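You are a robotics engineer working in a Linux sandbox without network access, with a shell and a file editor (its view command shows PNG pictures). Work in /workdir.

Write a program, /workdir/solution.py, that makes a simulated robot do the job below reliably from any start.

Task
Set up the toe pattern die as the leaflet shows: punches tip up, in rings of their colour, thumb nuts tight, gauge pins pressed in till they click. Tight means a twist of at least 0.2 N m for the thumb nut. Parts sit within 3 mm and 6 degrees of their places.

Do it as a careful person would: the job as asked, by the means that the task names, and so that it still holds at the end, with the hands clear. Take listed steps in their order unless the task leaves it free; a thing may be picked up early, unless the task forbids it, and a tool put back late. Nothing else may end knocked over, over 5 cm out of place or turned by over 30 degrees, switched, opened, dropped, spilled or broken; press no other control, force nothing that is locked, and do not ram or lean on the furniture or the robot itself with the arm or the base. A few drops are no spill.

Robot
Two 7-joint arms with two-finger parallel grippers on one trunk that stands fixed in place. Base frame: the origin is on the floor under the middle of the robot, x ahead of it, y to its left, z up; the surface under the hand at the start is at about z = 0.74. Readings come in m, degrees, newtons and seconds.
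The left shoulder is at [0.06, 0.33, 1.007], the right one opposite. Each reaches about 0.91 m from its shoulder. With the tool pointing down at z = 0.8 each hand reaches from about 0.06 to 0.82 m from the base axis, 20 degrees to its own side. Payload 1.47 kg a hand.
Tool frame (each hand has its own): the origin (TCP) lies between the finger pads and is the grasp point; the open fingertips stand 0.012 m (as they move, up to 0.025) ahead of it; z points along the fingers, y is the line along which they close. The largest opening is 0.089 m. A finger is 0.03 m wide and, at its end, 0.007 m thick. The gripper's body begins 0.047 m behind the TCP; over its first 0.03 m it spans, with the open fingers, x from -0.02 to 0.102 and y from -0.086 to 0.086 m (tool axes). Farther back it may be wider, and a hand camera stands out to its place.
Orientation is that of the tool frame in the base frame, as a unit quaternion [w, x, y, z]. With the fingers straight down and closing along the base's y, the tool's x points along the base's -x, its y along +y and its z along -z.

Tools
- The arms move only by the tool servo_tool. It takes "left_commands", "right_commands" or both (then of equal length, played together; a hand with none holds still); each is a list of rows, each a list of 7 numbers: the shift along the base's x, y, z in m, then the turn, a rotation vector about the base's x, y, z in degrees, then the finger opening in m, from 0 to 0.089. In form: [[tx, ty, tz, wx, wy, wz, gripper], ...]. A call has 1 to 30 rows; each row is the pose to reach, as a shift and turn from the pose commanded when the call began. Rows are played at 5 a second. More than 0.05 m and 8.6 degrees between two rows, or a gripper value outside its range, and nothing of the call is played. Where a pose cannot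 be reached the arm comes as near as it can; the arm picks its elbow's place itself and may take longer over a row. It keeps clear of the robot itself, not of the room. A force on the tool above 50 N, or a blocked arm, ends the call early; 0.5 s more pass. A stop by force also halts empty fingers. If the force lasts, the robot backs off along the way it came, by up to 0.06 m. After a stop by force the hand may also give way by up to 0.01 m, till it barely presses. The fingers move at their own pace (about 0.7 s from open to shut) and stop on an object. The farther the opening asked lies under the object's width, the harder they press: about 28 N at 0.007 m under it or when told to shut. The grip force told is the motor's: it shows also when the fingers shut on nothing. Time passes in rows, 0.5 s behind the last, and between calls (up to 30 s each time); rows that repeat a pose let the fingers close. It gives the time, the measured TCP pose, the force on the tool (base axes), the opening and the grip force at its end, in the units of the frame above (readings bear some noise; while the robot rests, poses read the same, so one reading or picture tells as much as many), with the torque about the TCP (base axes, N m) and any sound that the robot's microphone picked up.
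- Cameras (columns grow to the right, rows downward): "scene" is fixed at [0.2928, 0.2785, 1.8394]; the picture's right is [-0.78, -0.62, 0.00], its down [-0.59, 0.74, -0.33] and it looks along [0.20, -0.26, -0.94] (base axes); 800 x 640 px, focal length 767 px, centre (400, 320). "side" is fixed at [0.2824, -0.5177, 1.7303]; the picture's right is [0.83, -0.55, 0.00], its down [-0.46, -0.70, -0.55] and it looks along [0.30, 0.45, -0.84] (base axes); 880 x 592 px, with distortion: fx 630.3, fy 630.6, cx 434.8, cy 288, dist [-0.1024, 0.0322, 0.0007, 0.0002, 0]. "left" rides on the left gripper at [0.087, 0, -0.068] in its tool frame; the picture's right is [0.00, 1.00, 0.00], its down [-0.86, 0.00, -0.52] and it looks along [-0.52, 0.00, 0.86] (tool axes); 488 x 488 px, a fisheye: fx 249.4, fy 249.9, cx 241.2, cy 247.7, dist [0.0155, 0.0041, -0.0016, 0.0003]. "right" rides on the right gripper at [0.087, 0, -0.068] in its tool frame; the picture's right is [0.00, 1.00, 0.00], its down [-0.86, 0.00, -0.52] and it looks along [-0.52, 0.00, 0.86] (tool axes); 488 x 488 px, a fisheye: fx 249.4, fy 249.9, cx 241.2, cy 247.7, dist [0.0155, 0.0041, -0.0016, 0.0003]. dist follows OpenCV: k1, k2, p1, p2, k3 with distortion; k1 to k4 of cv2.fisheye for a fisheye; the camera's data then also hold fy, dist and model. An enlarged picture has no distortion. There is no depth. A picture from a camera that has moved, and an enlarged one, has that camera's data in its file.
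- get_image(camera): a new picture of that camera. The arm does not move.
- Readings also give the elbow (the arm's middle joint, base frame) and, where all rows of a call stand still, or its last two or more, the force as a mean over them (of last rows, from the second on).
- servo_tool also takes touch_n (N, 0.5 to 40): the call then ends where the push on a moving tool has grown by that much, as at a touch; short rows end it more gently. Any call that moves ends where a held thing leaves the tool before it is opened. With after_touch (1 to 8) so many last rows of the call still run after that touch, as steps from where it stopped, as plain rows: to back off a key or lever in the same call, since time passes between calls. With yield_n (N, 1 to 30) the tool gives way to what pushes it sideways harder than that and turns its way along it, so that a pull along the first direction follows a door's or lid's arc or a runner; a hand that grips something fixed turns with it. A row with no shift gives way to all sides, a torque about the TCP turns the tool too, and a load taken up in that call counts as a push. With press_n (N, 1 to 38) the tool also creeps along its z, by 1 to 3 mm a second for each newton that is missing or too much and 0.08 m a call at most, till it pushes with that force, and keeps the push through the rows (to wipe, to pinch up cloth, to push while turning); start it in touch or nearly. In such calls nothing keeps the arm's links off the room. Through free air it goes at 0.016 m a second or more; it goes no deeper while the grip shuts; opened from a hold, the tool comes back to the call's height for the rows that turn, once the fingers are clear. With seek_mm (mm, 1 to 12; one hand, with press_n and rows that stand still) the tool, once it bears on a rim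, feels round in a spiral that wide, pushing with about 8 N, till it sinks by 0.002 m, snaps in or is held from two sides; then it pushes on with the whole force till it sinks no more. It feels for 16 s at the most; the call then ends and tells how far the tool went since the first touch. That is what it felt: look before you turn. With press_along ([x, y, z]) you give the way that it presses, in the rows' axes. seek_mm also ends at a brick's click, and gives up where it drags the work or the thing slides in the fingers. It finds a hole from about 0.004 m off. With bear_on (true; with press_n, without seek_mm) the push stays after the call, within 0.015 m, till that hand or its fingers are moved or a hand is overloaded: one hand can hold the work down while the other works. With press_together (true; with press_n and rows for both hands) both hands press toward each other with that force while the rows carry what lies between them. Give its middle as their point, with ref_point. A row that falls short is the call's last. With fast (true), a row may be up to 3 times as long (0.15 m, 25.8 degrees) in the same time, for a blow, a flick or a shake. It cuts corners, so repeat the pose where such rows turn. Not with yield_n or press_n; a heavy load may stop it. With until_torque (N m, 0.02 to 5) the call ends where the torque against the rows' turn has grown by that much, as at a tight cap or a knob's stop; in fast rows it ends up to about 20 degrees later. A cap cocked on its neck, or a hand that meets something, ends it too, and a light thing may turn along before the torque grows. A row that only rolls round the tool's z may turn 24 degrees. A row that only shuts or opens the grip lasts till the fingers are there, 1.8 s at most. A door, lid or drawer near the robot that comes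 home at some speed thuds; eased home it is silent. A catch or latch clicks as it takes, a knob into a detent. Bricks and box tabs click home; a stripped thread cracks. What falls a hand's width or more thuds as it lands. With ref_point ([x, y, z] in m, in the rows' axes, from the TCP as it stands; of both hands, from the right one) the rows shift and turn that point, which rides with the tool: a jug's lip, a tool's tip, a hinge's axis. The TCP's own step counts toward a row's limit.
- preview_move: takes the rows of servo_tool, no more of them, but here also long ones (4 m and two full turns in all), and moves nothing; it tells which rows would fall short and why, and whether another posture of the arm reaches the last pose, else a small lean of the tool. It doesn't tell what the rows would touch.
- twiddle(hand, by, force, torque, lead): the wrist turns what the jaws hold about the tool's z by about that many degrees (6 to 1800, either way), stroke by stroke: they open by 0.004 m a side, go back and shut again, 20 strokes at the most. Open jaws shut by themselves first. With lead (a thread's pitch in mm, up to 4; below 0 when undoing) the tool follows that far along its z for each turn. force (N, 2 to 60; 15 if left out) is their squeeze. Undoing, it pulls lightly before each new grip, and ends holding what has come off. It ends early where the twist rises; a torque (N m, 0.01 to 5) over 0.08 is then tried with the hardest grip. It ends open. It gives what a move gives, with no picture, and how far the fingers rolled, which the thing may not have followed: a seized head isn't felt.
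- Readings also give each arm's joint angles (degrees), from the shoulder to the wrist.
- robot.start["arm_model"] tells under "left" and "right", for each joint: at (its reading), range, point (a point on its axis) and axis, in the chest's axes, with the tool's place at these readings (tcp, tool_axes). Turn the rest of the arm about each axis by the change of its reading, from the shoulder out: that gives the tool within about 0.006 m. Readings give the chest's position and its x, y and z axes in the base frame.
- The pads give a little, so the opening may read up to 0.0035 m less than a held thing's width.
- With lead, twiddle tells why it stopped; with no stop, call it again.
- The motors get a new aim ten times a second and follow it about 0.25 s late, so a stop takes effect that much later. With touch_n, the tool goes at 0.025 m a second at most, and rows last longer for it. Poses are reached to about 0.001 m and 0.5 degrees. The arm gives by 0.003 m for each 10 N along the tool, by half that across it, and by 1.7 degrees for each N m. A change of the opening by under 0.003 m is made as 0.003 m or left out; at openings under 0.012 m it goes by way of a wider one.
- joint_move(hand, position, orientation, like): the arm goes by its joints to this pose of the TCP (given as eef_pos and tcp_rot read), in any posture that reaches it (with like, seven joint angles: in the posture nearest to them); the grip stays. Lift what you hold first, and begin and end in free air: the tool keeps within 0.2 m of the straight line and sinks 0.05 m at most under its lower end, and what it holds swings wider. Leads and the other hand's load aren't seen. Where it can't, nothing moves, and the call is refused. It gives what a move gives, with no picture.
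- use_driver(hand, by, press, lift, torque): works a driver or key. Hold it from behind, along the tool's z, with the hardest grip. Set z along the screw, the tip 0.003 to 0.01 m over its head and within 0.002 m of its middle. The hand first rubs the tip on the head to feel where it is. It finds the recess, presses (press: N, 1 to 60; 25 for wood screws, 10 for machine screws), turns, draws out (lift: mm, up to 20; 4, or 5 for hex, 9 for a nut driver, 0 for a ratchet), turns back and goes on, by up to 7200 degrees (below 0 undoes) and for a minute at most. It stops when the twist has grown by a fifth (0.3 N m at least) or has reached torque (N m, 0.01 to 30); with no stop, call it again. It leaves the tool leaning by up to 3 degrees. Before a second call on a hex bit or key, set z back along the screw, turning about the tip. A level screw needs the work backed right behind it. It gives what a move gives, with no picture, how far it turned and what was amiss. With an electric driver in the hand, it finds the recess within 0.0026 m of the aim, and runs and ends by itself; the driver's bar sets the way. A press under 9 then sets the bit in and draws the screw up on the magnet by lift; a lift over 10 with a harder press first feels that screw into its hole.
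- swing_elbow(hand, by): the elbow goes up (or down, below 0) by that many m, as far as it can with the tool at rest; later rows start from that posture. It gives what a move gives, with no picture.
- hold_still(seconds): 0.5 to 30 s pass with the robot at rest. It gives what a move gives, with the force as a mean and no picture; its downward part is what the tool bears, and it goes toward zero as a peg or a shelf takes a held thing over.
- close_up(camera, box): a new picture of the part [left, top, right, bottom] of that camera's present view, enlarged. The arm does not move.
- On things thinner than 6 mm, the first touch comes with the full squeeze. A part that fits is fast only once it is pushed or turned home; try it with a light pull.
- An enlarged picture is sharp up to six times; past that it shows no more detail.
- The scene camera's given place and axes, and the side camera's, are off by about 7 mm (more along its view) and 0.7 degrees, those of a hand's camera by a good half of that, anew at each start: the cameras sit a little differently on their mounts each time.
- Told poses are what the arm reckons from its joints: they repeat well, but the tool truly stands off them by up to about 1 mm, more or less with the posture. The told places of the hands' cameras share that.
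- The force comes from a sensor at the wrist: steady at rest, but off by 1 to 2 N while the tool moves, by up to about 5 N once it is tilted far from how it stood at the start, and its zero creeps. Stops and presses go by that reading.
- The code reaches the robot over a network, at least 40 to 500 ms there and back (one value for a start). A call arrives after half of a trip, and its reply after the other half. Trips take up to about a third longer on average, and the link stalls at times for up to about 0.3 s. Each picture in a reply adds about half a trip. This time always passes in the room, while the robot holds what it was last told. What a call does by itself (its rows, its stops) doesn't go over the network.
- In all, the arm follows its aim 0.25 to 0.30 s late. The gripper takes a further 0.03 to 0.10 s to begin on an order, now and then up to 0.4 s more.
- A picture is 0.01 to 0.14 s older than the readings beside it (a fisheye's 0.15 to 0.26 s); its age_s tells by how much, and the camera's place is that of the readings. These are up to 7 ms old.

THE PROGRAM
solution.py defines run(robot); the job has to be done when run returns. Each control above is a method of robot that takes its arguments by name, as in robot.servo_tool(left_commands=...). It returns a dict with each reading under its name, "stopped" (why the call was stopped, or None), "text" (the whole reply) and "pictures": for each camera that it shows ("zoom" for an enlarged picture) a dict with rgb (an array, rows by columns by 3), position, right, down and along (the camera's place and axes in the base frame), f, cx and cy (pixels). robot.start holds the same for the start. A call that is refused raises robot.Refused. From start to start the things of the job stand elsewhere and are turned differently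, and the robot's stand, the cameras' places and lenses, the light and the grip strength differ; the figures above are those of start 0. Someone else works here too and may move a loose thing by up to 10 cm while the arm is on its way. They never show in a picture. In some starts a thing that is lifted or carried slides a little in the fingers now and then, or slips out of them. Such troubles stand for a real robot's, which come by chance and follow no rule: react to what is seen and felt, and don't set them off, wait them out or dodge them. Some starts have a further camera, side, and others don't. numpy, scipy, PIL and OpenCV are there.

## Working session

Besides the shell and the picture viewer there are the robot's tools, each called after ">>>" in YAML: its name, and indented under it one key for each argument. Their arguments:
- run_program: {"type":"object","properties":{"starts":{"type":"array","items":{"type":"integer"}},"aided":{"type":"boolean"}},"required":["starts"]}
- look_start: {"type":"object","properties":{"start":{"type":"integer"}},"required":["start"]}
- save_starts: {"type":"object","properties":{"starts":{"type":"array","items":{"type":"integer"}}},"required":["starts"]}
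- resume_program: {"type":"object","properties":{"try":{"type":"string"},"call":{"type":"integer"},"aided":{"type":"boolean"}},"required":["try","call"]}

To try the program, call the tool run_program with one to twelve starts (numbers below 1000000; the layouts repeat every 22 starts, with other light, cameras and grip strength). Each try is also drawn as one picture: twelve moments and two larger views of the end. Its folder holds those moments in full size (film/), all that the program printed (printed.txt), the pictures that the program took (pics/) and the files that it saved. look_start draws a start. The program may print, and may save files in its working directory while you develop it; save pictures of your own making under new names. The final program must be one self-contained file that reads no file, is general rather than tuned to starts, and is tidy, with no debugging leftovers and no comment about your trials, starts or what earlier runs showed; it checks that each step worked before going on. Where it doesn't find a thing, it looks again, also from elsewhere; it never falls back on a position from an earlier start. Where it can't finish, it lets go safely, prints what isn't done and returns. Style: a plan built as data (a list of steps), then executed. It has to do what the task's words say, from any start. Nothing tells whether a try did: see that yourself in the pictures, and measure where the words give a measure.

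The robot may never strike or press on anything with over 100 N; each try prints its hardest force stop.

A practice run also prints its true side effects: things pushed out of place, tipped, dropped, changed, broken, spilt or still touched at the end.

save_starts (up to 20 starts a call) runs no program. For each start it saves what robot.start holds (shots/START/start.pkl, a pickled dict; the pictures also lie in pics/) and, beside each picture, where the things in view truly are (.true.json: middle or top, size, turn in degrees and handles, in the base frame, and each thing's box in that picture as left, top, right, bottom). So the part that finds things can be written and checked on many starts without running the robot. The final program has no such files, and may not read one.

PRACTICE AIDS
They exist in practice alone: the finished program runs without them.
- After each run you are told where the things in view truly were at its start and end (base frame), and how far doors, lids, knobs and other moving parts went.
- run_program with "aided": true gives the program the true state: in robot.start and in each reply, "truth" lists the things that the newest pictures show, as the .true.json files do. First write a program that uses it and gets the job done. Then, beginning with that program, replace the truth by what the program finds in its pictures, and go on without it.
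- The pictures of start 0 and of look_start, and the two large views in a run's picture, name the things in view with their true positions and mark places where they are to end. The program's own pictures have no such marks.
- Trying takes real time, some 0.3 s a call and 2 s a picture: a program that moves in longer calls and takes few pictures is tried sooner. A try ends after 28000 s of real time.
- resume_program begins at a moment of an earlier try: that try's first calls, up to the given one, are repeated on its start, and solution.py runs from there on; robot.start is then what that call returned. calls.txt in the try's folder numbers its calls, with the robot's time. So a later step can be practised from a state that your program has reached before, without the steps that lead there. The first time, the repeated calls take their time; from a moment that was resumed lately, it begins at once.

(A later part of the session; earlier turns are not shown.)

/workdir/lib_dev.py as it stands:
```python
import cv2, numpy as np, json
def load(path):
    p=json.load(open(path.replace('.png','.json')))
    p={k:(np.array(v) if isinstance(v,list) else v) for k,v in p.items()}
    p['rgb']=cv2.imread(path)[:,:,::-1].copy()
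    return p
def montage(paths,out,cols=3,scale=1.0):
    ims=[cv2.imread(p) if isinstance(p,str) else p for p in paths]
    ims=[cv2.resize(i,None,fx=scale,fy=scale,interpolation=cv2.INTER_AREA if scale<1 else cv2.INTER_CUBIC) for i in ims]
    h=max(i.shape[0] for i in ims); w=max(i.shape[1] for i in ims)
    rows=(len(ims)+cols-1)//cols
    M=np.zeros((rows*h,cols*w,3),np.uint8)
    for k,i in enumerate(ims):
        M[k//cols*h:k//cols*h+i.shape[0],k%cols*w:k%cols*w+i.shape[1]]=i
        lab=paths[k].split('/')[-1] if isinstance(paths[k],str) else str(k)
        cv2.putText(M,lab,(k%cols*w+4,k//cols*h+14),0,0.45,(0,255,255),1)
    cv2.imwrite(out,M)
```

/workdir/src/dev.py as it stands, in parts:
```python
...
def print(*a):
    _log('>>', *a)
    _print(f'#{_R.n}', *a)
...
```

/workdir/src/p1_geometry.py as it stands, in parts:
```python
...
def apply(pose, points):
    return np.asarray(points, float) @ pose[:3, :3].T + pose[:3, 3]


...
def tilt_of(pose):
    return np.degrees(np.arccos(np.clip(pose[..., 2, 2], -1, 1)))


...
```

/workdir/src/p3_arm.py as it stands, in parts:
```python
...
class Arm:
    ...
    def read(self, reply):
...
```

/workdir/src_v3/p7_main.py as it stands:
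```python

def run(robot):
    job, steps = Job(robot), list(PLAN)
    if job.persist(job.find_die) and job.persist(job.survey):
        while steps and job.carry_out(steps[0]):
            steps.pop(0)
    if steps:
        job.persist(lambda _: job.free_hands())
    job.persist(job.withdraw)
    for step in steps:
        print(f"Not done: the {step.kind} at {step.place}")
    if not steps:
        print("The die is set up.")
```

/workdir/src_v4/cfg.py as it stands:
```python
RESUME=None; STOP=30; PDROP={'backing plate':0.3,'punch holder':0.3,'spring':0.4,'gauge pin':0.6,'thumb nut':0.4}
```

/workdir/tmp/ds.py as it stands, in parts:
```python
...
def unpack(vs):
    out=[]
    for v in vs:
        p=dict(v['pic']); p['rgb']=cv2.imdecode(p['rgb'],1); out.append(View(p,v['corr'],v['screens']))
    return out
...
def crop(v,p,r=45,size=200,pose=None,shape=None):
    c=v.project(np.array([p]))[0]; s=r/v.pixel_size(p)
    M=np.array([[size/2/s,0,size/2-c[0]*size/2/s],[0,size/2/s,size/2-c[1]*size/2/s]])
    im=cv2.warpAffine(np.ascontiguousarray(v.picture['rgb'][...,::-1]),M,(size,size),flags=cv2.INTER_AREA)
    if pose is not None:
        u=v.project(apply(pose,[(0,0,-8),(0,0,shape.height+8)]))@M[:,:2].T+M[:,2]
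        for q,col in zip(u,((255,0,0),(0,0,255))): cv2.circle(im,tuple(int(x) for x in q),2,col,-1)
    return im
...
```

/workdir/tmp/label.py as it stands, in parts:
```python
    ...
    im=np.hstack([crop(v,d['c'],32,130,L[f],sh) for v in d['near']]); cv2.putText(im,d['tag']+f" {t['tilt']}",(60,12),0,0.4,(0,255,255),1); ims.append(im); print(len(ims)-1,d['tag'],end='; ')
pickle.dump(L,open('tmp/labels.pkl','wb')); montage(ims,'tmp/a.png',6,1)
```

```bash
cd /workdir && cat src/p6_job.py src/p7_main.py
```

```text
# ---------------------------------------------------------------- the job

class Job:
    CRUISE = TABLE + 108
    VIEWPOINTS = [(0, 0, 0), (100, -90, -30), (-40, -130, 20), (110, 50, -20)]
    TAPS = [(0, 0), (-1, 0), (1, 0), (0, 1), (0, -1), (-2, 0), (2, 0)]
    ATTEMPTS = 16

    def __init__(self, robot):
        self.robot = robot
        self.arms = [Arm(robot, "left"), Arm(robot, "right")]
        self.bench, self.last = Bench(), None
        self.turns = cycle((10, -35, 45, -10))

    def planner(self):
        return Planner(self.bench, self.arms)

    # ---- getting about

    def lifted(self, arm, tool):
        """The tool pose, raised till the empty hand passes over everything on the bench."""
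        lowest = apply(tool, hand_points(round(arm.gap))[0])[:, 2].min()
        return arm.drawn_in(raised(tool, max(0, self.CRUISE - lowest)))

    def skimming(self, arm, route):
        """The route at a finger's breadth over what lies under the hand and its load, which so has not far to fall."""
        ground = cv2.dilate(self.bench.relief(), np.ones((9, 9))) + 13
        load = apply(arm.hold, box_points(arm.load.shape.low, arm.load.shape.high, 6))
        points = np.vstack([hand_points(round(arm.gap))[0], load])
        heights = [pose[2, 3] + (ground[cell_of(apply(pose, points))] - apply(pose, points)[:, 2]).max() for pose in route]
        return [arm.drawn_in(raised(pose, z - pose[2, 3])) for pose, z in zip(route, maximum_filter1d(heights, 3))]

    def cross(self, arm, goal, opening=None):
        """Up, across and down to the goal, drawing back on the way where the leaflet is too near."""
        gap, stride = arm.gap if opening is None else opening, 12 if arm.load else 45
        start, end = (arm.aimed, goal) if arm.load else (self.lifted(arm, arm.aimed), self.lifted(arm, goal))
        skip = [thing for thing in self.bench.things if thing.kind != "leaflet"]
        if not np.allclose(start, arm.aimed, atol=1):
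            arm.move(start, stride=stride, rest=0)
        for back in (0, 50, 100, 150):
            middle = [shifted(start, (-back, 0, 0)), shifted(end, (-back, 0, 0))] if back else []
            route = arm.route([*middle, end], 0.8 * stride)
            if arm.load:
                route = self.skimming(arm, [start, *route])
            if min(self.bench.clearance(pose, gap, skip) for pose in route) > 0:
                break
        arm.mind_posture(route, self.bench.middle()[1] + Bench.LEFT_WALL - 30)
        arm.move(*route, goal, opening=opening, stride=stride)

    def park(self, arm, viewpoint=(0, 0, 0)):
        """Takes the hand out of the other's way, to where its camera overlooks the bench."""
        middle = self.bench.middle()[1] if self.bench.one("die") else -10
        place = np.array((490, middle + 270, 1040) if arm.side == "left" else (460, middle - 320, 1040))
        tool = tool_pose(place + np.multiply(viewpoint, (1, arm.outward, 1)), 0, 30)
        if arm.twisted and not arm.load:
            arm.move(self.lifted(arm, arm.aimed), rest=0)
            arm.unwind(tool)
        if not np.allclose(tool, arm.aimed, atol=5):
            self.cross(arm, tool, None if arm.load else 89)

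    def travel(self, arm, goal, opening=None):
        for other in sorted(self.arms, key=lambda other: other is arm):
            if other is not arm or arm.twisted and not arm.load:
                self.park(other)
        self.cross(arm, goal, opening)

    def back_off(self, arm):
        """Takes the push off the hand, loosens empty fingers and draws the hand straight up."""
        if arm.force[2] > 10:
            arm.move(raised(arm.pose, 3), rest=0)
        if not arm.load:
            arm.grip(min(arm.gap + 5, 89))
        arm.unlock_elbow()
        if arm.pose[2, 3] < self.CRUISE + 25:
            arm.move(arm.drawn_in(raised(arm.aimed, LOOK_HEIGHT)), stride=10)

    # ---- looking

    def overlook(self, attempt):
        """Whole pictures of the bench from both hands; each attempt looks from elsewhere."""
        for arm in self.arms:
            self.park(arm, self.VIEWPOINTS[attempt % len(self.VIEWPOINTS)])
        return [arm.look() for arm in self.arms]

    def look_round(self, place, size, turn):
        """Two enlarged pictures of a square of the bench round a place (x, y), from opposite sides."""
        spot, views = at(*place, TABLE), []
        arm = min(self.arms, key=lambda arm: apart(spot, at(*arm.shoulder)))
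        headings = arm.bearing(spot) + turn + np.array([-90, 90])
        for heading in sorted(headings, key=lambda heading: abs(heading - arm.aim[3])):
            tool = arm.drawn_in(tool_pose((*place, TABLE + 160), heading))
            while self.bench.clearance(tool, 89, plenty=10) < 10:
                tool = shifted(tool, 0.05 * (arm.shoulder - tool[:3, 3]))
            self.travel(arm, tool, 89)
            views.append(self.bench.hushed(arm.zoom(Slab(size, size, 55), spot, 0)))
        return views

    def calibrate(self, arm):
        """Finds how the hand's camera truly sits, from views of the die with the wrist turned."""
        die = self.bench.one("die")
        bearing = arm.bearing(die.pose)
        above = arm.drawn_in(tool_pose(die.pose[:3, 3] + (-20, 0, 185), 0))[:3, 3]
        poses = [tool_pose(above, bearing + turn) for turn in (-100, 0, 100)]
        views = []
        for tool in poses + [tool_pose(above + (-60, 0, 10), bearing, 20)]:
            self.travel(arm, tool, 89)
            views.append(arm.zoom(die.shape, die.pose, 22))
        correction, pose, good = calibration(views, die.shape, die.pose)
        if good < 3:
            raise Setback(f"the {arm.side} camera did not see the die well")
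        arm.correction, die.pose, die.doubt = correction, levelled(pose, TABLE), 0.0

    def find_die(self, attempt):
        bench = self.bench
        bench.things = []
        bench.find_slab("die", "blue", [TABLE], self.overlook(attempt), True)
        if not bench.one("die"):
            raise Setback("the die is not in sight")
        for arm in self.arms:
            self.calibrate(arm)
        die = bench.one("die").pose
        bench.things += [Thing("stud", die @ STUD_LINE @ at(*place)) for place in STUDS]
        bench.things += [Thing("lug", die @ at(-7.5, y), 1) for y in (-138, 138)]

    def survey(self, attempt):
        """Finds anew the things laid out on the bench, and looks from elsewhere while something is missing."""
        bench = self.bench
        bench.forget([thing for thing in bench.loose("block", *HANDLING) if not thing.astray])
        for viewpoint in range(attempt, attempt + 3):
            views = self.overlook(viewpoint)
            bench.find_leaflet(views)
            if not bench.one("block"):
                bench.find_slab("block", "wood", [TABLE], views, bench.free_cells("die", "rack"))
            bench.find_plates(views)
            bench.find_rings(self.arms, views)
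            if not bench.lacks("leaflet", "block", *PLATES, *LYING_LOOSE):
                break
        block, arm = bench.one("block"), self.arms[1]
        if block:
            self.travel(arm, arm.drawn_in(block.pose @ tool_pose((5, 0, 150), 0)), 89)
            bench.stock_block(arm)

    def search(self, kind, places):
        """Looks for a lost part round the places in turn, and at each lead from two more sides. Tells whether it is found."""
        bench, shape = self.bench, SHAPES[kind]
        length = (shape.high - shape.low).max()
        for place in places:
            turn, bar, found = next(self.turns), 0.17 if np.linalg.norm(place - places[0]) < 60 else 0.24, None
            for lead in bench.leads(kind, self.look_round(place, 125 + 0.7 * length, turn), place, bar - 0.11):
                views = self.look_round(lead.centre[:2], 15 + length, turn - np.copysign(50, turn))
                guesses = [lead.pose, end_for_end(shape, lead.pose)] if stance_of(lead.pose) == LYING else [lead.pose]
                for score, thing in bench.sightings(kind, views, guesses):
                    if score > bar:
                        bar, found = score, thing
                if bar > 0.3:
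                    break
            if found:
                bench.things.append(found)
                return True
        return False

    def examine(self, arm, thing, kinds, doubts, *searches):
        """Measures a part as the best fitting of the kinds, from other sides too where need be."""
        here, centre, self.last = arm.aimed, at(*thing.centre), thing
        for turn in (0, 40, -40):
            if turn:
                self.travel(arm, self.lifted(arm, centre @ at(yaw=turn) @ inverse(centre) @ here))
            view = self.bench.close_view(arm, thing, 6 + max(searches[0][:3]) + 8 * thing.astray)
            fits = {kind: fit([view], SHAPES[kind], thing.pose, doubts, *searches) for kind in kinds}
            kind = max(fits, key=lambda kind: fits[kind].support)
            pose, seen = fits[kind].pose, fits[kind].support > 0.55
            if thing.astray and not seen:
                score, pose = likeliest([self.bench.hushed(view, thing)], SHAPES[kind], [pose, thing.pose])
                seen = score > 0.17
            if seen:
                thing.kind, thing.pose, thing.doubt = kind, pose, 0.3
                return
        self.bench.dismiss(thing)
        raise Setback(f"the {thing.kind} is not where it should be")

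    # ---- taking a part

    def take(self, grasp):
        """Looks closely at the part and grips it. Tells whether it did; it doesn't where the look calls for a new choice."""
        bench, (_, arm, thing, grip, opening) = self.bench, grasp
        kind, expected, lying = thing.kind, thing.pose, stance_of(thing.pose) == LYING
        self.travel(arm, raised(expected @ grip.tool, LOOK_HEIGHT), open_gap(grip.gap))
        if bench.in_block(thing):
            bench.follow_block(arm)
            self.examine(arm, thing, RINGS if kind in RINGS else [kind], (1, 1, 0.3, 0.5, 0.5, 0), (3.5, 3.5, 0, 0, 0, 0))
            bench.holes.add(min(SLOTS, key=lambda slot: apart(bench.one("block").pose @ at(*slot), thing.pose)))
        else:
            turn, span = 4 if kind in PLATES else 9 * lying, 5 if thing.astray else 11
            self.examine(arm, thing, [kind], (5, 5, 0.3, 0.2 * (not lying), 0.2, turn), (span, span, 0, 0, 0, turn))
        if thing.kind != kind or apart(thing.pose, expected) > 5:
            return False
        tool = thing.pose @ grip.tool
        bench.tried.append(tool)
        arm.move(raised(tool, LOOK_HEIGHT), raised(tool, 22), opening=opening, rest=0)
        # A rod on its side is only held where the fingers, which grow longer as they shut, come right down beside it.
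        flat, growth = lying and thing.shape.slender, max(0, finger_length(grip.gap) - finger_length(opening))
        if not arm.feel(raised(tool, -(4 + growth) * flat), 5, stride=2.5 if flat else 5):
            if arm.pose[2, 3] + growth * flat - tool[2, 3] > 1.5:
                raise Setback(f"the fingers met something beside the {kind}")
            arm.move(raised(arm.aimed, 0.6 + growth), rest=0)
        if not arm.seize(thing, grip.gap):
            bench.dismiss(thing)
            raise Setback(f"the fingers missed the {kind}")
        bench.forget([thing])
        thing.step = None
        arm.move(raised(arm.aimed, 22), stride=8, rest=0)
        return True

    def hand_over(self, giver, handover):
        """Offers the held rod to the other hand, which sees that it comes tip first and takes it. Gives that hand."""
        thing, (offer, taker, grip) = giver.load, handover
        self.travel(giver, offer)
        thing.pose = giver.pose @ giver.hold
        tool = thing.pose @ grip.tool
        self.cross(taker, tool @ at(z=-LOOK_HEIGHT), open_gap(grip.gap))
        if thing.kind in RINGS and not self.tip_first(giver, taker, thing):
            giver.hold = end_for_end(thing.shape, giver.hold)
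            raise Setback(f"the {thing.kind} is held by its tip")
        try:
            taker.feel(tool, 5)
            if np.linalg.norm(taker.pose[:3, 3] - tool[:3, 3]) > 5 or not taker.seize(thing, grip.gap):
                raise Setback(f"the other hand did not get hold of the {thing.kind}")
            giver.release()
        finally:
            empty = giver if taker.load else taker
            empty.grip(open_gap(grip.gap))
            empty.move(empty.aimed @ at(z=-LOOK_HEIGHT))
        return taker

    def tip_first(self, giver, taker, thing):
        return True

    def dislodge(self, thing):
        """Pushes a part that the fingers cannot get round; it has to be sought anew."""
        nudge, self.last = self.planner().nudge(thing), thing
        if nudge:
            arm, start, end = nudge
            self.bench.tried.append(start)
            self.travel(arm, raised(start, LOOK_HEIGHT), 0)
            if arm.feel(start, 5, stride=5):
                arm.feel(end, 8)
        self.bench.dismiss(thing)

    # ---- putting it down

    def measure_load(self, arm):
        """Finds how the part lies in the fingers."""
        thing = arm.load
        if thing.kind in PLATES:
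            turn, thing.pose = np.eye(4), arm.pose @ arm.hold
            found = self.bench.measure(arm, thing, (1, 3, 2, 3, 0.7, 0.7), (0, 6, 6, 6, 0, 0), (2, 0, 0, 0, 0, 1))
        else:
            turn = at(yaw=np.degrees(np.arctan2(arm.hold[1, 0], -arm.hold[1, 1])))
            thing.pose = arm.pose @ arm.hold @ turn
            found = self.bench.measure(arm, thing, (0.7, 1, 2.5, 1, 4, 0), (0, 2.5, 12, 0, 0, 0), (0, 0, 0, 2, 14, 0))
        if found.support > 0.55:
            # One view tells depth poorly, so a part that has not clearly slid keeps its height.
            pose, ray = found.pose, found.pose[:3, 3] - arm.eye[:3, 3]
            slide = pose[2, 3] - thing.pose[2, 3]
            if thing.kind in STANDING_IN_BLOCK and abs(slide) < 2:
                pose = shifted(pose, -ray * slide / ray[2])
            arm.hold = inverse(arm.pose) @ pose @ inverse(turn)

    def sight(self, arm, goal, pose):
        """Where a pose that belongs to the goal lies, going by a look at the goal's guide from the hand."""
        if not goal.guide:
            return pose
        self.bench.things.append(arm.load)
        found = self.bench.measure(arm, goal.guide, (2, 2, 0.5, 0.2, 0.2, 1), (2.5, 2.5, 0, 0, 0, 0))
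        self.bench.forget([arm.load])
        return found.pose @ inverse(goal.guide.pose) @ pose if found.support > 0.5 else pose

    def let_down(self, arm, goal, target, drop):
        """Lowers the part to drop over the target, tapping round for the way in. Tells whether it got deep enough."""
        def tool(height, offset):
            return shifted(target, apply(at(yaw=heading_of(arm.pose)), (*offset, height))) @ inverse(arm.hold)

        if not arm.feel(tool(goal.mouth + 4, (0, 0)), 6, stride=5):
            raise Setback(f"something is in the way of the {arm.load.kind}")
        for offset in self.TAPS:
            arm.move(tool(goal.mouth + 3, offset), stride=10)
            arm.feel(tool(drop if goal.guide else -2, offset), 5)
            if (arm.pose @ arm.hold)[2, 3] - target[2, 3] < goal.drop + 1.5 or not goal.guide:
                return True
        return False

    def put(self, arm, goal):
        """Sets the held part on the goal, lets go and sees that it rests there."""
        thing, lying = arm.load, stance_of(goal.poses[0]) == LYING
        for _ in range(3):
            setting = self.planner().setting(arm, thing, arm.hold, arm.gap, goal)
            if not setting:
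                raise Setback(f"the hand has no room to set the {thing.kind} down")
            self.bench.tried.append(setting.pose @ inverse(arm.hold))
            self.travel(arm, raised(setting.pose, goal.mouth + HOVER) @ inverse(arm.hold))
            if not lying:
                self.measure_load(arm)
            target = self.sight(arm, goal, setting.pose)
            if self.let_down(arm, goal, target, setting.drop):
                break
        else:
            raise Setback(f"the {thing.kind} does not go in")
        push = HANDLING[thing.kind].push if goal.step else 0
        thing.fast = push > 0 and arm.push(arm.hold[:3, 3], target[:3, 3] + (0, 0, setting.drop - 2), push)
        thing.pose, thing.astray = goal.poses[0] if lying else setting.pose, not goal.guide
        arm.release()
        arm.move(arm.drawn_in(raised(arm.aimed, LOOK_HEIGHT)))
        self.bench.things.append(thing)
        if goal.guide:
            self.confirm(arm, thing, setting.pose, goal.mouth, goal.mouth if push else 2)

    def confirm(self, arm, thing, pose, leeway, slack=2):
        """Sees that the part is at the pose. It is sought up to leeway higher, and passes up to slack."""
        thing.pose, plate = pose, thing.kind in PLATES
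        self.examine(arm, thing, [thing.kind], (0.7, 0.7, 4, 1, 1, 0.7 * plate), (2, 2, min(leeway, 14), 0, 0, 0))
        if thing.pose[2, 3] - pose[2, 3] > slack:
            thing.astray = True
            raise Setback(f"the {thing.kind} stands too high")
        thing.pose, thing.doubt = pose, 0.0

    # ---- the steps

    def seat(self, step, height):
        return self.bench.one("die").pose @ STUD_LINE @ at(*step.place, height)

    def bring(self, step):
        """Brings a part to rest at the step's place, one that has gone astray before any other. Gives the part."""
        bench, handling = self.bench, HANDLING[step.kind]
        rest = self.seat(step, handling.rest)
        goal = Goal(turned_round(step.kind, rest), handling.drop - handling.rest, handling.mouth - handling.rest,
                    bench.one(handling.guide), step)
        for _ in range(12):
            things = bench.loose(step.kind)
            if not things:
                self.last = Thing(step.kind, rest)
                raise Setback(f"no {step.kind} is in sight")
            for thing in things:
                sunk = thing.pose[2, 3] - rest[2, 3] < (goal.mouth if handling.push else 2)
                if sunk and apart(thing.pose, rest) < 2 and tilt_of(thing.pose) < 4:
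                    thing.pose, thing.doubt = levelled(rest, thing.pose[2, 3]), 0.0
                    return thing
            things = [thing for thing in things if thing.astray] or things
            move = self.planner().move(things, goal)
            if not move:
                if things[0].astray:
                    self.dislodge(things[0])
                raise Setback(f"the hands cannot get at the {step.kind}")
            grasp, place = move
            if self.take(grasp):
                arm, place = (self.hand_over(grasp.arm, place), goal) if isinstance(place, Handover) else (grasp.arm, place)
                self.put(arm, place)
                if place is goal:
                    return grasp.thing
        raise Setback(f"the {step.kind} could not be brought to its place")

    def stand_over(self, thing, depth, gap):
        """Brings the best placed hand over a part on the die, and gives the arm and the tool's pose at the part."""
        arm, tool = best_approach(self.arms, thing, depth, gap)
        self.travel(arm, arm.drawn_in(raised(tool, LOOK_HEIGHT)), open_gap(thing.shape.width))
        expected, top = thing.pose, (0, 0, thing.shape.height)
        self.examine(arm, thing, [thing.kind], (0.7, 0.7, 4, 1, 1, 0), (2, 2, 11, 0, 0, 0))
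        return arm, shifted(tool, apply(thing.pose, top) - apply(expected, top))

    def screw_tight(self, nut, seat):
        arm, tool = self.stand_over(nut, 13, nut.shape.width)
        arm.move(raised(tool, 16))
        if not arm.feel(tool, 5):
            raise Setback("the fingers met something beside the thumb nut")
        if not any(arm.screw(1800, TWIST) >= TIGHT for _ in range(6)):
            raise Setback("the thumb nut does not come tight")
        arm.move(arm.drawn_in(raised(arm.aimed, LOOK_HEIGHT)))
        self.confirm(arm, nut, seat, 9)

    def press_home(self, pin, seat):
        """Pushes on the head of a pin that has not yet clicked, with shut fingers."""
        arm, tool = self.stand_over(pin, 0, 0)
        head, proud = apply(pin.pose, (0, 0, pin.shape.height)), pin.pose[2, 3] - seat[2, 3]
        arm.move(raised(tool, 10), opening=0, rest=4)
        clicked = arm.push(apply(inverse(tool), head), head - (0, 0, proud + 5), 34)
        arm.move(arm.drawn_in(raised(arm.aimed, LOOK_HEIGHT)))
        self.confirm(arm, pin, seat, 11)
        if not clicked and proud > 1:
            raise Setback("the gauge pin did not click")

    def do(self, step):
        thing = next((thing for thing in self.bench.things if thing.step is step), None) or self.bring(step)
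        thing.step, thing.astray = step, False
        if step.finish and not thing.fast:
            getattr(self, step.finish)(thing, self.seat(step, HANDLING[step.kind].seat))
        thing.fast = True

    def steps_left(self):
        return [step for step in PLAN if not any(thing.step is step and thing.fast for thing in self.bench.things)]

    # ---- setbacks

    def free_hands(self):
        """Draws the hands back and puts down what they hold."""
        for arm in sorted(self.arms, key=lambda arm: arm.pose[2, 3]):
            self.back_off(arm)
            if arm.load:
                planner = self.planner()
                goals = [goal for goal in planner.stands(arm.load) + planner.beds(arm.load)
                         if planner.setting(arm, arm.load, arm.hold, arm.gap, goal)]
                if not goals:
                    raise Setback(f"there is no place to put the {arm.load.kind} down")
                self.put(arm, goals[0])

    def take_stock(self, attempt):
        """Surveys the bench anew. A lost part is sought where it was last before that, and farther and farther round after."""
        lost = self.last if self.last and self.bench.lacks(self.last.kind) else None
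        if not (lost and self.search(lost.kind, [lost.centre[:2]])):
            self.survey(attempt)
            if lost and self.bench.lacks(lost.kind) and not self.search(lost.kind, self.bench.beat(lost.centre[:2])):
                raise Impasse(f"the {lost.kind} cannot be found")

    def persist(self, action):
        """Runs action(attempt) till it meets no setback."""
        for attempt in range(self.ATTEMPTS):
            try:
                if attempt:
                    self.free_hands()
                return action(attempt)
            except (Setback, self.robot.Refused) as setback:
                print("Setback:", setback)
        raise Impasse("new attempts do not help")

    def carry_out(self, step):
        def action(attempt):
            if attempt:
                self.take_stock(attempt - 1)
            self.do(step)

        self.bench.tried = []
        self.persist(action)

    def withdraw(self, attempt):
        """Parks the hands. A part for which no better place turns up is lowered till it touches, and let go."""
        for arm in self.arms:
            if arm.load:
                arm.feel(raised(arm.aimed, -130), 5)
                arm.release()
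        for arm in sorted(self.arms, key=lambda arm: arm.pose[2, 3]):
            self.park(arm)


def run(robot):
    job = Job(robot)
    try:
        job.persist(job.find_die)
        job.persist(job.survey)
        while job.steps_left():
            job.carry_out(job.steps_left()[0])
    except Impasse as impasse:
        print("Giving up:", impasse)
        with suppress(Impasse):
            job.persist(lambda _: job.free_hands())
    with suppress(Impasse):
        job.persist(job.withdraw)
    for step in job.steps_left():
        print(f"Not done: the {step.kind} at {step.place}")
    if not job.steps_left():
        print("The die is set up.")
```

```bash
cd /workdir && cat src/dev.py src/devrun.py src/cfg.py tmp/topple.py tmp/ed.py
```

```text
# ================================================================ development harness
import pickle as _pickle, time as _time, os as _os, traceback as _tb

class _Proxy:
    def __init__(s, robot, n=0):
        s._r, s.n, s.start, s.Refused = robot, n, robot.start, robot.Refused
        s.t = robot.start.get('time', 0); s.truth = robot.start.get('truth')
    def __getattr__(s, name):
        f = getattr(s._r, name)
        def call(**kw):
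            t = _time.time()
            r = f(**kw); s.n += 1; s.t = r.get('time', s.t); s.truth = r.get('truth') or s.truth
            h = 'left' if ('left_commands' in kw or kw.get('hand') == 'left' or kw.get('camera') == 'left') else 'right'
            opts = {k: v for k, v in kw.items() if not k.endswith('_commands')}
            if name in ('close_up', 'get_image'):
                _log(f'  #{s.n} {name} {opts}')
            else:
                extra = [l for l in r['text'].split('\n') if l.strip() and not l.startswith(('left_', 'right_', 'chest', 'time', 'left joints', 'right joints'))]
                rows = kw.get(h + '_commands', [])
                _log(f"  #{s.n} t{s.t:.0f} {name[:5]} {h[0]} {len(rows)} {opts or ''} p{np.round(np.array(r[h+'_eef_pos'])*1e3,1).tolist()} g{r[h+'_finger_gap']*1e3:.1f} F{r[h+'_wrist_force']} j{[int(v) for v in r[h+'_joint angles']]} ey{r[h+'_elbow'][1]:.2f} {extra or ''}")
            return r
        return call

_LOG = open('log.txt', 'w')
def _log(*a):
    _LOG.write(' '.join(str(x) for x in a) + '\n'); _LOG.flush()
_print = print
def print(*a):
    _log('>>', *a)
    _print(f'#{_R.n}', *a)
_R = None
def _p6(M):
    return np.round(np.r_[M[:3, 3], Rotation.from_matrix(M[:3, :3]).as_rotvec(degrees=True)], 2).tolist()
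_fit, _nfit = fit, [0]
_QUIET = [False]
def fit(views, shape, guess, doubts, *searches):
    out = _fit(views, shape, guess, doubts, *searches); view = views[0]
    if _QUIET[0]: return out
    name = next((k for k, v in SHAPES.items() if v is shape), '?'); _nfit[0] += 1
    tag = f"f{_R.n:04d}_{_nfit[0]:03d}_{name.replace(' ', '_')}"
    _log(f'    {tag} sup {out.support:.2f}/{out.shown} at {np.round(out.pose[:3,3],2).tolist()} yaw {yaw_of(out.pose):.2f} d {_p6(inverse(guess) @ out.pose)}')
    im = np.ascontiguousarray(view.picture['rgb'][..., ::-1])
    for P, c in ((guess, (255, 128, 0)), (out.pose, (0, 0, 255))):
        pts, _ = shown_outline(view, shape, P)
        if len(pts):
            for u in view.project(apply(P, pts)):
                cv2.circle(im, (int(u[0] * 16), int(u[1] * 16)), 12, c, -1, cv2.LINE_AA, 4)
    cv2.imwrite(tag + '.jpg', im, [cv2.IMWRITE_JPEG_QUALITY, 85])
    pic = dict(view.picture); pic['rgb'] = cv2.imencode('.jpg', np.ascontiguousarray(pic['rgb']), [cv2.IMWRITE_JPEG_QUALITY, 97, cv2.IMWRITE_JPEG_SAMPLING_FACTOR, cv2.IMWRITE_JPEG_SAMPLING_FACTOR_444])[1]
    _pickle.dump(dict(pic=pic, corr=inverse(view.told) @ view.pose, screens=view.screens, kind=name, guess=guess, doubts=doubts, searches=searches, out=tuple(out)), open(tag + '.pkl', 'wb'))
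    return out
_move = Arm.move
def _move2(self, *a, **k):
    try:
        return _move(self, *a, **k)
    finally:
        _log('      aim err', np.round(self.coordinates(self.pose, self.aim[3]) - self.aim, 1).tolist())
Arm.move = _move2

_choose = Planner.move
def _choose2(self, things, goal):
    t = _time.process_time()
    mv = _choose(self, things, goal)
    if not mv: return mv
    g, p = mv
    _log(f'  -- choose {g.thing.kind} at {np.round(g.thing.pose[:3,3],1).tolist()} {g.arm.side} att {np.round(attitude_of(g.thing.pose @ g.grip.tool)).tolist()} gap {g.grip.gap:.0f}/{g.opening:.0f} cost {g.cost:.1f} {"" if p is goal else "HANDOVER " + str(np.round(p.offer[:3,3]).tolist()) if isinstance(p, Handover) else "STOPOVER " + str((np.round(p.poses[0][:3,3]).tolist(), stance_of(p.poses[0])))} cpu {_time.process_time()-t:.1f}')
    return g, p
Planner.move = _choose2
_setting = Job.let_down
def _let_down(self, arm, goal, target, drop):
    _log(f'  -- let_down target {np.round(target[:3,3],2).tolist()} drop {drop:.1f} att {np.round(attitude_of(target @ inverse(arm.hold)),1).tolist()} hold {_p6(arm.hold)}')
    return _setting(self, arm, goal, target, drop)
Job.let_down = _let_down
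_survey = Job.survey
def _survey2(self, attempt):
    try:
        return _survey(self, attempt)
    finally:
        for t in self.bench.things:
            _log(f'      {t.kind} {np.round(t.pose[:3,3],1).tolist()} yaw {yaw_of(t.pose):.1f} {"placed" if t.step else ""}')
Job.survey = _survey2

def _plain(o, memo):
    if id(o) in memo: return ('@ref', id(o))
    if isinstance(o, (Job, Arm, Bench, Thing, Linkage)):
        memo[id(o)] = 1
        return ('@obj', id(o), type(o).__name__, {k: _plain(v, memo) for k, v in vars(o).items() if k not in ('robot', 'turns')})
    if isinstance(o, Step): return ('@step', PLAN.index(o))
    if isinstance(o, list): return [_plain(v, memo) for v in o]
    return o
def _build(o, memo, robot):
    if isinstance(o, tuple) and o and isinstance(o[0], str):
        if o[0] == '@ref': return memo[o[1]]
        if o[0] == '@step': return PLAN[o[1]]
        if o[0] == '@obj':
            x = memo[o[1]] = object.__new__(globals()[o[2]])
            for k, v in o[3].items(): setattr(x, k, _build(v, memo, robot))
            if o[2] in ('Arm', 'Job'): x.robot = robot
            return x
    if isinstance(o, list): return [_build(v, memo, robot) for v in o]
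    return o
def _save(job, k):
    _pickle.dump((_R.n, _plain(job, {})), open(f'state{k}.pkl', 'wb'))
    _log(f'==== state {k} at call {_R.n}, real {_time.time()-_T0:.0f} s, cpu {_time.process_time():.0f} s')
_T0 = _time.time()
_play = Arm.play
_look_round = Job.look_round
def _look2(self, place, size, turn):
    _R.truth = []
    views = _look_round(self, place, size, turn); out = []
    for k, v in enumerate(views):
        pic = dict(v.picture); pic['rgb'] = cv2.imencode('.png', np.ascontiguousarray(pic['rgb']))[1]
        out.append(dict(pic=pic, corr=inverse(v.told) @ v.pose, screens=v.screens))
    _pickle.dump(dict(views=out, kind=self.last.kind, place=place, size=size, things=[(t.kind, t.pose, t.doubt, bool(t.step)) for t in self.bench.things], truth=_R.truth), open(f'look{_R.n:04d}.pkl', 'wb'))
    return views
Job.look_round = _look2
_sightings = Bench.sightings
def _sightings2(self, kind, views, guesses):
    _QUIET[0] = True
    try: out = _sightings(self, kind, views, guesses)
    finally: _QUIET[0] = False
    ims = [np.ascontiguousarray(v.picture['rgb'][..., ::-1]) for v in views]
    for k, (score, t) in enumerate(out[:3]):
        _log(f'  -- sighting {kind} {score:.2f} at {np.round(t.centre, 1).tolist()} tilt {tilt_of(t.pose):.0f} yaw {yaw_of(t.pose):.0f}')
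        for im, v in zip(ims, views):
            pts = shown_outline(v, t.shape, t.pose)[0]
            if len(pts) and k == 0:
                for u in v.project(apply(t.pose, pts))[::2]: cv2.circle(im, (int(u[0] * 16), int(u[1] * 16)), 12, (0, 0, 255), -1, cv2.LINE_AA, 4)
    cv2.imwrite(f's{_R.n:04d}.jpg', np.hstack([cv2.resize(im, (488, 488)) for im in ims]))
    return out
Bench.sightings = _sightings2
_tip = Job.tip_first
def _tip2(self, giver, taker, thing):
    _R.truth = []; out = []
    for arm in (taker, giver):
        v = arm.zoom(thing.shape, thing.pose, 8)
        pic = dict(v.picture); pic['rgb'] = cv2.imencode('.png', np.ascontiguousarray(pic['rgb']))[1]
        out.append(dict(pic=pic, corr=inverse(v.told) @ v.pose, screens=v.screens))
    _pickle.dump(dict(views=out, kind=thing.kind, pose=thing.pose, giver=giver.pose, taker=taker.pose, truth=_R.truth), open(f'tip{_R.n:04d}.pkl', 'wb'))
    ok = _tip(self, giver, taker, thing)
    for t in _R.truth or []:
        if t['name'] == thing.kind and np.linalg.norm(np.array(t['centre']) * 1e3 - thing.centre) < 15:
            print('tip check', ok, 'true tilt', t['tilt']); ok = t['tilt'] < 90
    return ok
Job.tip_first = _tip2
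_search = Job.search
def _search2(self, kind, places):
    ok = _search(self, kind, places)
    if ok:
        t = self.bench.things[-1]; print('found', kind, np.round(t.centre).tolist(), 'tilt', round(tilt_of(t.pose))); _save(self, f'f{_R.n}')
    return ok
Job.search = _search2
def run(robot):
    global _R
    _R = robot = _Proxy(robot)
    try:
        try:
            if RESUME:
                robot.n, st = _pickle.load(open(f'/workdir/runs/{RESUME[0]}/state{RESUME[1]}.pkl', 'rb'))
                job = _build(st, {}, robot); job.turns = cycle((10, -35, 45, -10))
            else:
                job = Job(robot); job.persist(job.find_die); job.persist(job.survey)
            while job.steps_left() and PLAN.index(job.steps_left()[0]) < STOP:
                _save(job, f'{PLAN.index(job.steps_left()[0]):02d}')
                job.carry_out(job.steps_left()[0])
        except Impasse as e:
            print('Giving up:', e)
            with suppress(Impasse): job.persist(lambda _: job.free_hands())
        with suppress(Impasse): job.persist(job.withdraw)
        print(f'ENDED at step {PLAN.index(job.steps_left()[0])}' if job.steps_left() else 'DONE', f't={robot.t:.0f}')
    except Exception:
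        print(_tb.format_exc()[-700:])
RESUME=None; STOP=13; PDROP={'*':0.8,'backing plate':0,'punch holder':0}

_rng = np.random.default_rng()
_dropped = set()
_put = Job.put
def _put2(self, arm, goal):
    k = PLAN.index(self.steps_left()[0]); thing = arm.load
    first = k not in _dropped; _dropped.add(k)
    if first and goal.step and _rng.random() < PDROP.get(thing.kind, PDROP.get('*', 0.4)):
        foot = (arm.pose @ arm.hold)[:3, 3]; f = _rng.uniform(0.0, 1)
        p = foot * (1 - f) + goal.poses[0][:3, 3] * f + np.r_[_rng.uniform(-12, 12, 2), 0]
        amount = _rng.uniform(0, 5) if thing.kind in PLATES else _rng.uniform(11, 16) if thing.shape.slender else _rng.uniform(20, 34)
        tilt = motion((0, 0, 0, *(amount * np.array([np.cos(a := _rng.uniform(0, 6.3)), np.sin(a)])), 0))
        spin = at(yaw=_rng.uniform(-25, 25)) if thing.kind in PLATES else np.eye(4)
        T = at(*p[:2], 800) @ spin @ tilt @ rigid((arm.pose @ arm.hold)[:3, :3], (0, 0, 0)) @ inverse(arm.hold)
        T = self.skimming(arm, [T, T])[0]
        if self.planner().strain(arm, T[None], 0)[0] < np.inf and self.bench.clearance(T, 40) > 0:
            self.travel(arm, T)
            arm.load = None; arm.grip(min(89, arm.gap + 9)); arm.grip(arm.opening); thing.pose = arm.pose @ arm.hold
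            raise Setback(f"FORCED drop of the {thing.kind} at {np.round(thing.pose[:3, 3]).tolist()}")
    return _put(self, arm, goal)
Job.put = _put2
def sub(f,a,b):
    f='/workdir/src/'+f; s=open(f).read(); assert s.count(a)==1,(f,a,s.count(a)); open(f,'w').write(s.replace(a,b))
def between(f,a,b,new):
    f='/workdir/src/'+f; s=open(f).read(); i=s.index(a); j=s.index(b,i) if b else len(s); open(f,'w').write(s[:i]+new+s[j:])
P1,P2,P3,P4,PS,P5,P6,P7='p1_geometry.py p2_vision.py p3_arm.py p4_bench.py p4_search.py p5_planner.py p6_job.py p7_main.py'.split()
```

```bash
cd /workdir && export OMP_NUM_THREADS=1 && cat tmp/ds.py | head -40; python3 - <<'E'
import glob,pickle,numpy as np,cv2
exec(open('/workdir/src/p1_geometry.py').read()+open('/workdir/src/p2_vision.py').read())
fs=sorted(glob.glob('runs/*/tip*.pkl'))
for f in fs:
    d=pickle.load(open(f,'rb'))
    c=apply(d['pose'],(0,0,20))
    tt=[(t['tilt'],np.round(np.array(t['centre'])*1e3-c,1).tolist()) for t in d['truth'] or [] if t['name']==d['kind'] and np.linalg.norm(np.array(t['centre'])*1e3-c)<15]
    print(f,d['kind'],round(float(tilt_of(d['pose']))),tt,[ (cv2.imdecode(v['pic']['rgb'],1).shape, round(v['pic']['f'])) for v in d['views']])
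E
```

```text
import sys,pickle,glob; sys.path.insert(0,'.')
from lib_dev import *
exec(''.join(open(f).read() for f in sorted(glob.glob('src/p[1-9]*.py'))))
def unpack(vs):
    out=[]
    for v in vs:
        p=dict(v['pic']); p['rgb']=cv2.imdecode(p['rgb'],1); out.append(View(p,v['corr'],v['screens']))
    return out
def loadds(f):
    d=pickle.load(open(f,'rb')); d['views']=unpack(d['views']); d['near']=unpack(d['near']); b=Bench()
    for k,pose,doubt,placed in d['things']:
        t=Thing(k,pose,doubt); t.step=PLAN[0] if placed else None; b.things.append(t)
    d['bench']=b; d['f']=f; t=d['t2']; d['c']=np.array(t['centre'])*1e3; d['tag']=f[-17:-13]+'/'+f[-8:-4]
    d['pose']=at(*d['c'],t['yaw'])@tipped(t['tilt'])@at(z=-SHAPES[d['kind']].height/2)
    return d
FILES=sorted(glob.glob('runs/027_start*/look*.pkl'))
def crop(v,p,r=45,size=200,pose=None,shape=None):
    c=v.project(np.array([p]))[0]; s=r/v.pixel_size(p)
    M=np.array([[size/2/s,0,size/2-c[0]*size/2/s],[0,size/2/s,size/2-c[1]*size/2/s]])
    im=cv2.warpAffine(np.ascontiguousarray(v.picture['rgb'][...,::-1]),M,(size,size),flags=cv2.INTER_AREA)
    if pose is not None:
        u=v.project(apply(pose,[(0,0,-8),(0,0,shape.height+8)]))@M[:,:2].T+M[:,2]
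        for q,col in zip(u,((255,0,0),(0,0,255))): cv2.circle(im,tuple(int(x) for x in q),2,col,-1)
    return im
def loadfit(f):
    d=pickle.load(open(f,'rb')); p=dict(d['pic']); p['rgb']=cv2.imdecode(p['rgb'],1)
    return View(p,d['corr'],d['screens']),d
runs/029_start2020/tip0254.pkl large punch 50 [(130, [-0.3, -1.0, -1.5])] [((488, 488, 3), 1505), ((488, 488, 3), 1049)]
runs/029_start2020/tip0306.pkl large punch 50 [(52, [0.2, -1.1, -1.0])] [((488, 488, 3), 1505), ((488, 488, 3), 1047)]
runs/029_start2020/tip0410.pkl medium punch 50 [(51, [-0.1, -0.2, 0.0])] [((488, 488, 3), 1505), ((488, 488, 3), 1049)]
runs/029_start2020/tip0521.pkl medium punch 50 [(50, [-0.2, -1.3, -1.0])] [((488, 488, 3), 1505), ((488, 488, 3), 1060)]
runs/029_start2020/tip0600.pkl medium punch 50 [(50, [0.6, 0.0, 0.7])] [((488, 488, 3), 1546), ((488, 488, 3), 1000)]
runs/029_start2020/tip0753.pkl small punch 50 [(50, [-0.3, 0.1, 0.8])] [((488, 488, 3), 1486), ((488, 488, 3), 1054)]
runs/029_start2020/tip0828.pkl small punch 50 [(130, [0.2, -0.7, -0.6])] [((488, 488, 3), 1505), ((488, 488, 3), 1056)]
runs/029_start2020/tip0877.pkl small punch 50 [(50, [-0.1, -0.9, 0.1])] [((488, 488, 3), 1505), ((488, 488, 3), 1049)]
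runs/029_start2020/tip1030.pkl small punch 48 [(48, [1.4, -0.3, 0.4])] [((488, 488, 3), 1725), ((488, 488, 3), 983)]
runs/029_start2020/tip1193.pkl small punch 50 [(50, [-0.4, -2.3, -0.8])] [((488, 488, 3), 1505), ((488, 488, 3), 1049)]
runs/029_start2021/tip0226.pkl medium punch 45 [(46, [-0.3, 0.1, 1.2])] [((488, 488, 3), 1820), ((488, 488, 3), 1058)]
runs/029_start2021/tip0288.pkl medium punch 50 [(50, [-0.3, -0.4, 0.4])] [((488, 488, 3), 1585), ((488, 488, 3), 1062)]
runs/029_start2021/tip0364.pkl medium punch 50 [(51, [-0.3, 0.0, -1.8])] [((488, 488, 3), 1585), ((488, 488, 3), 1057)]
runs/029_start2022/tip0245.pkl medium punch 50 [(50, [-0.5, 1.0, -0.1])] [((488, 488, 3), 1484), ((488, 488, 3), 1110)]
runs/029_start2022/tip0354.pkl small punch 50 [(50, [0.5, 1.3, 0.1])] [((488, 488, 3), 1484), ((488, 488, 3), 1110)]
runs/029_start2022/tip0412.pkl small punch 50 [(131, [-0.3, -0.8, -0.2])] [((488, 488, 3), 1612), ((488, 488, 3), 1022)]
runs/029_start2022/tip0469.pkl small punch 50 [(50, [0.5, 0.6, -0.6])] [((488, 488, 3), 1503), ((488, 488, 3), 1113)]
```

```bash
cd /workdir && export OMP_NUM_THREADS=1 && cat > tmp/tip.py <<'E'
exec(open('tmp/ds.py').read())
def loadtips():
    out=[]
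    for f in sorted(glob.glob('runs/*/tip*.pkl')):
        d=pickle.load(open(f,'rb')); d['views']=unpack(d['views']); c=apply(d['pose'],(0,0,20))
        tt=[t for t in d['truth'] or [] if t['name']==d['kind'] and np.linalg.norm(np.array(t['centre'])*1e3-c)<15]
        if tt: d['ok']=tt[0]['tilt']<90; d['f']=f; out.append(d)
    return out
E
python3 - <<'E'
exec(open('tmp/tip.py').read())
D=loadtips()
rows=[]
for d in D:
    a=crop(d['views'][0],apply(d['pose'],(0,0,36)),r=12,size=200); b=crop(d['views'][1],apply(d['pose'],(0,0,8)),r=16,size=200)
    cv2.putText(a,('ok ' if d['ok'] else 'WRONG ')+d['kind'][:3],(2,14),0,0.5,(0,0,255),1)
    rows.append(np.hstack([a,b]))
rows+= [rows[0]*0]*(-len(rows)%4)
cv2.imwrite('tmp/a.png',np.vstack([np.hstack(rows[i:i+4]) for i in range(0,len(rows),4)]))
E
```

```text
(no output)
```

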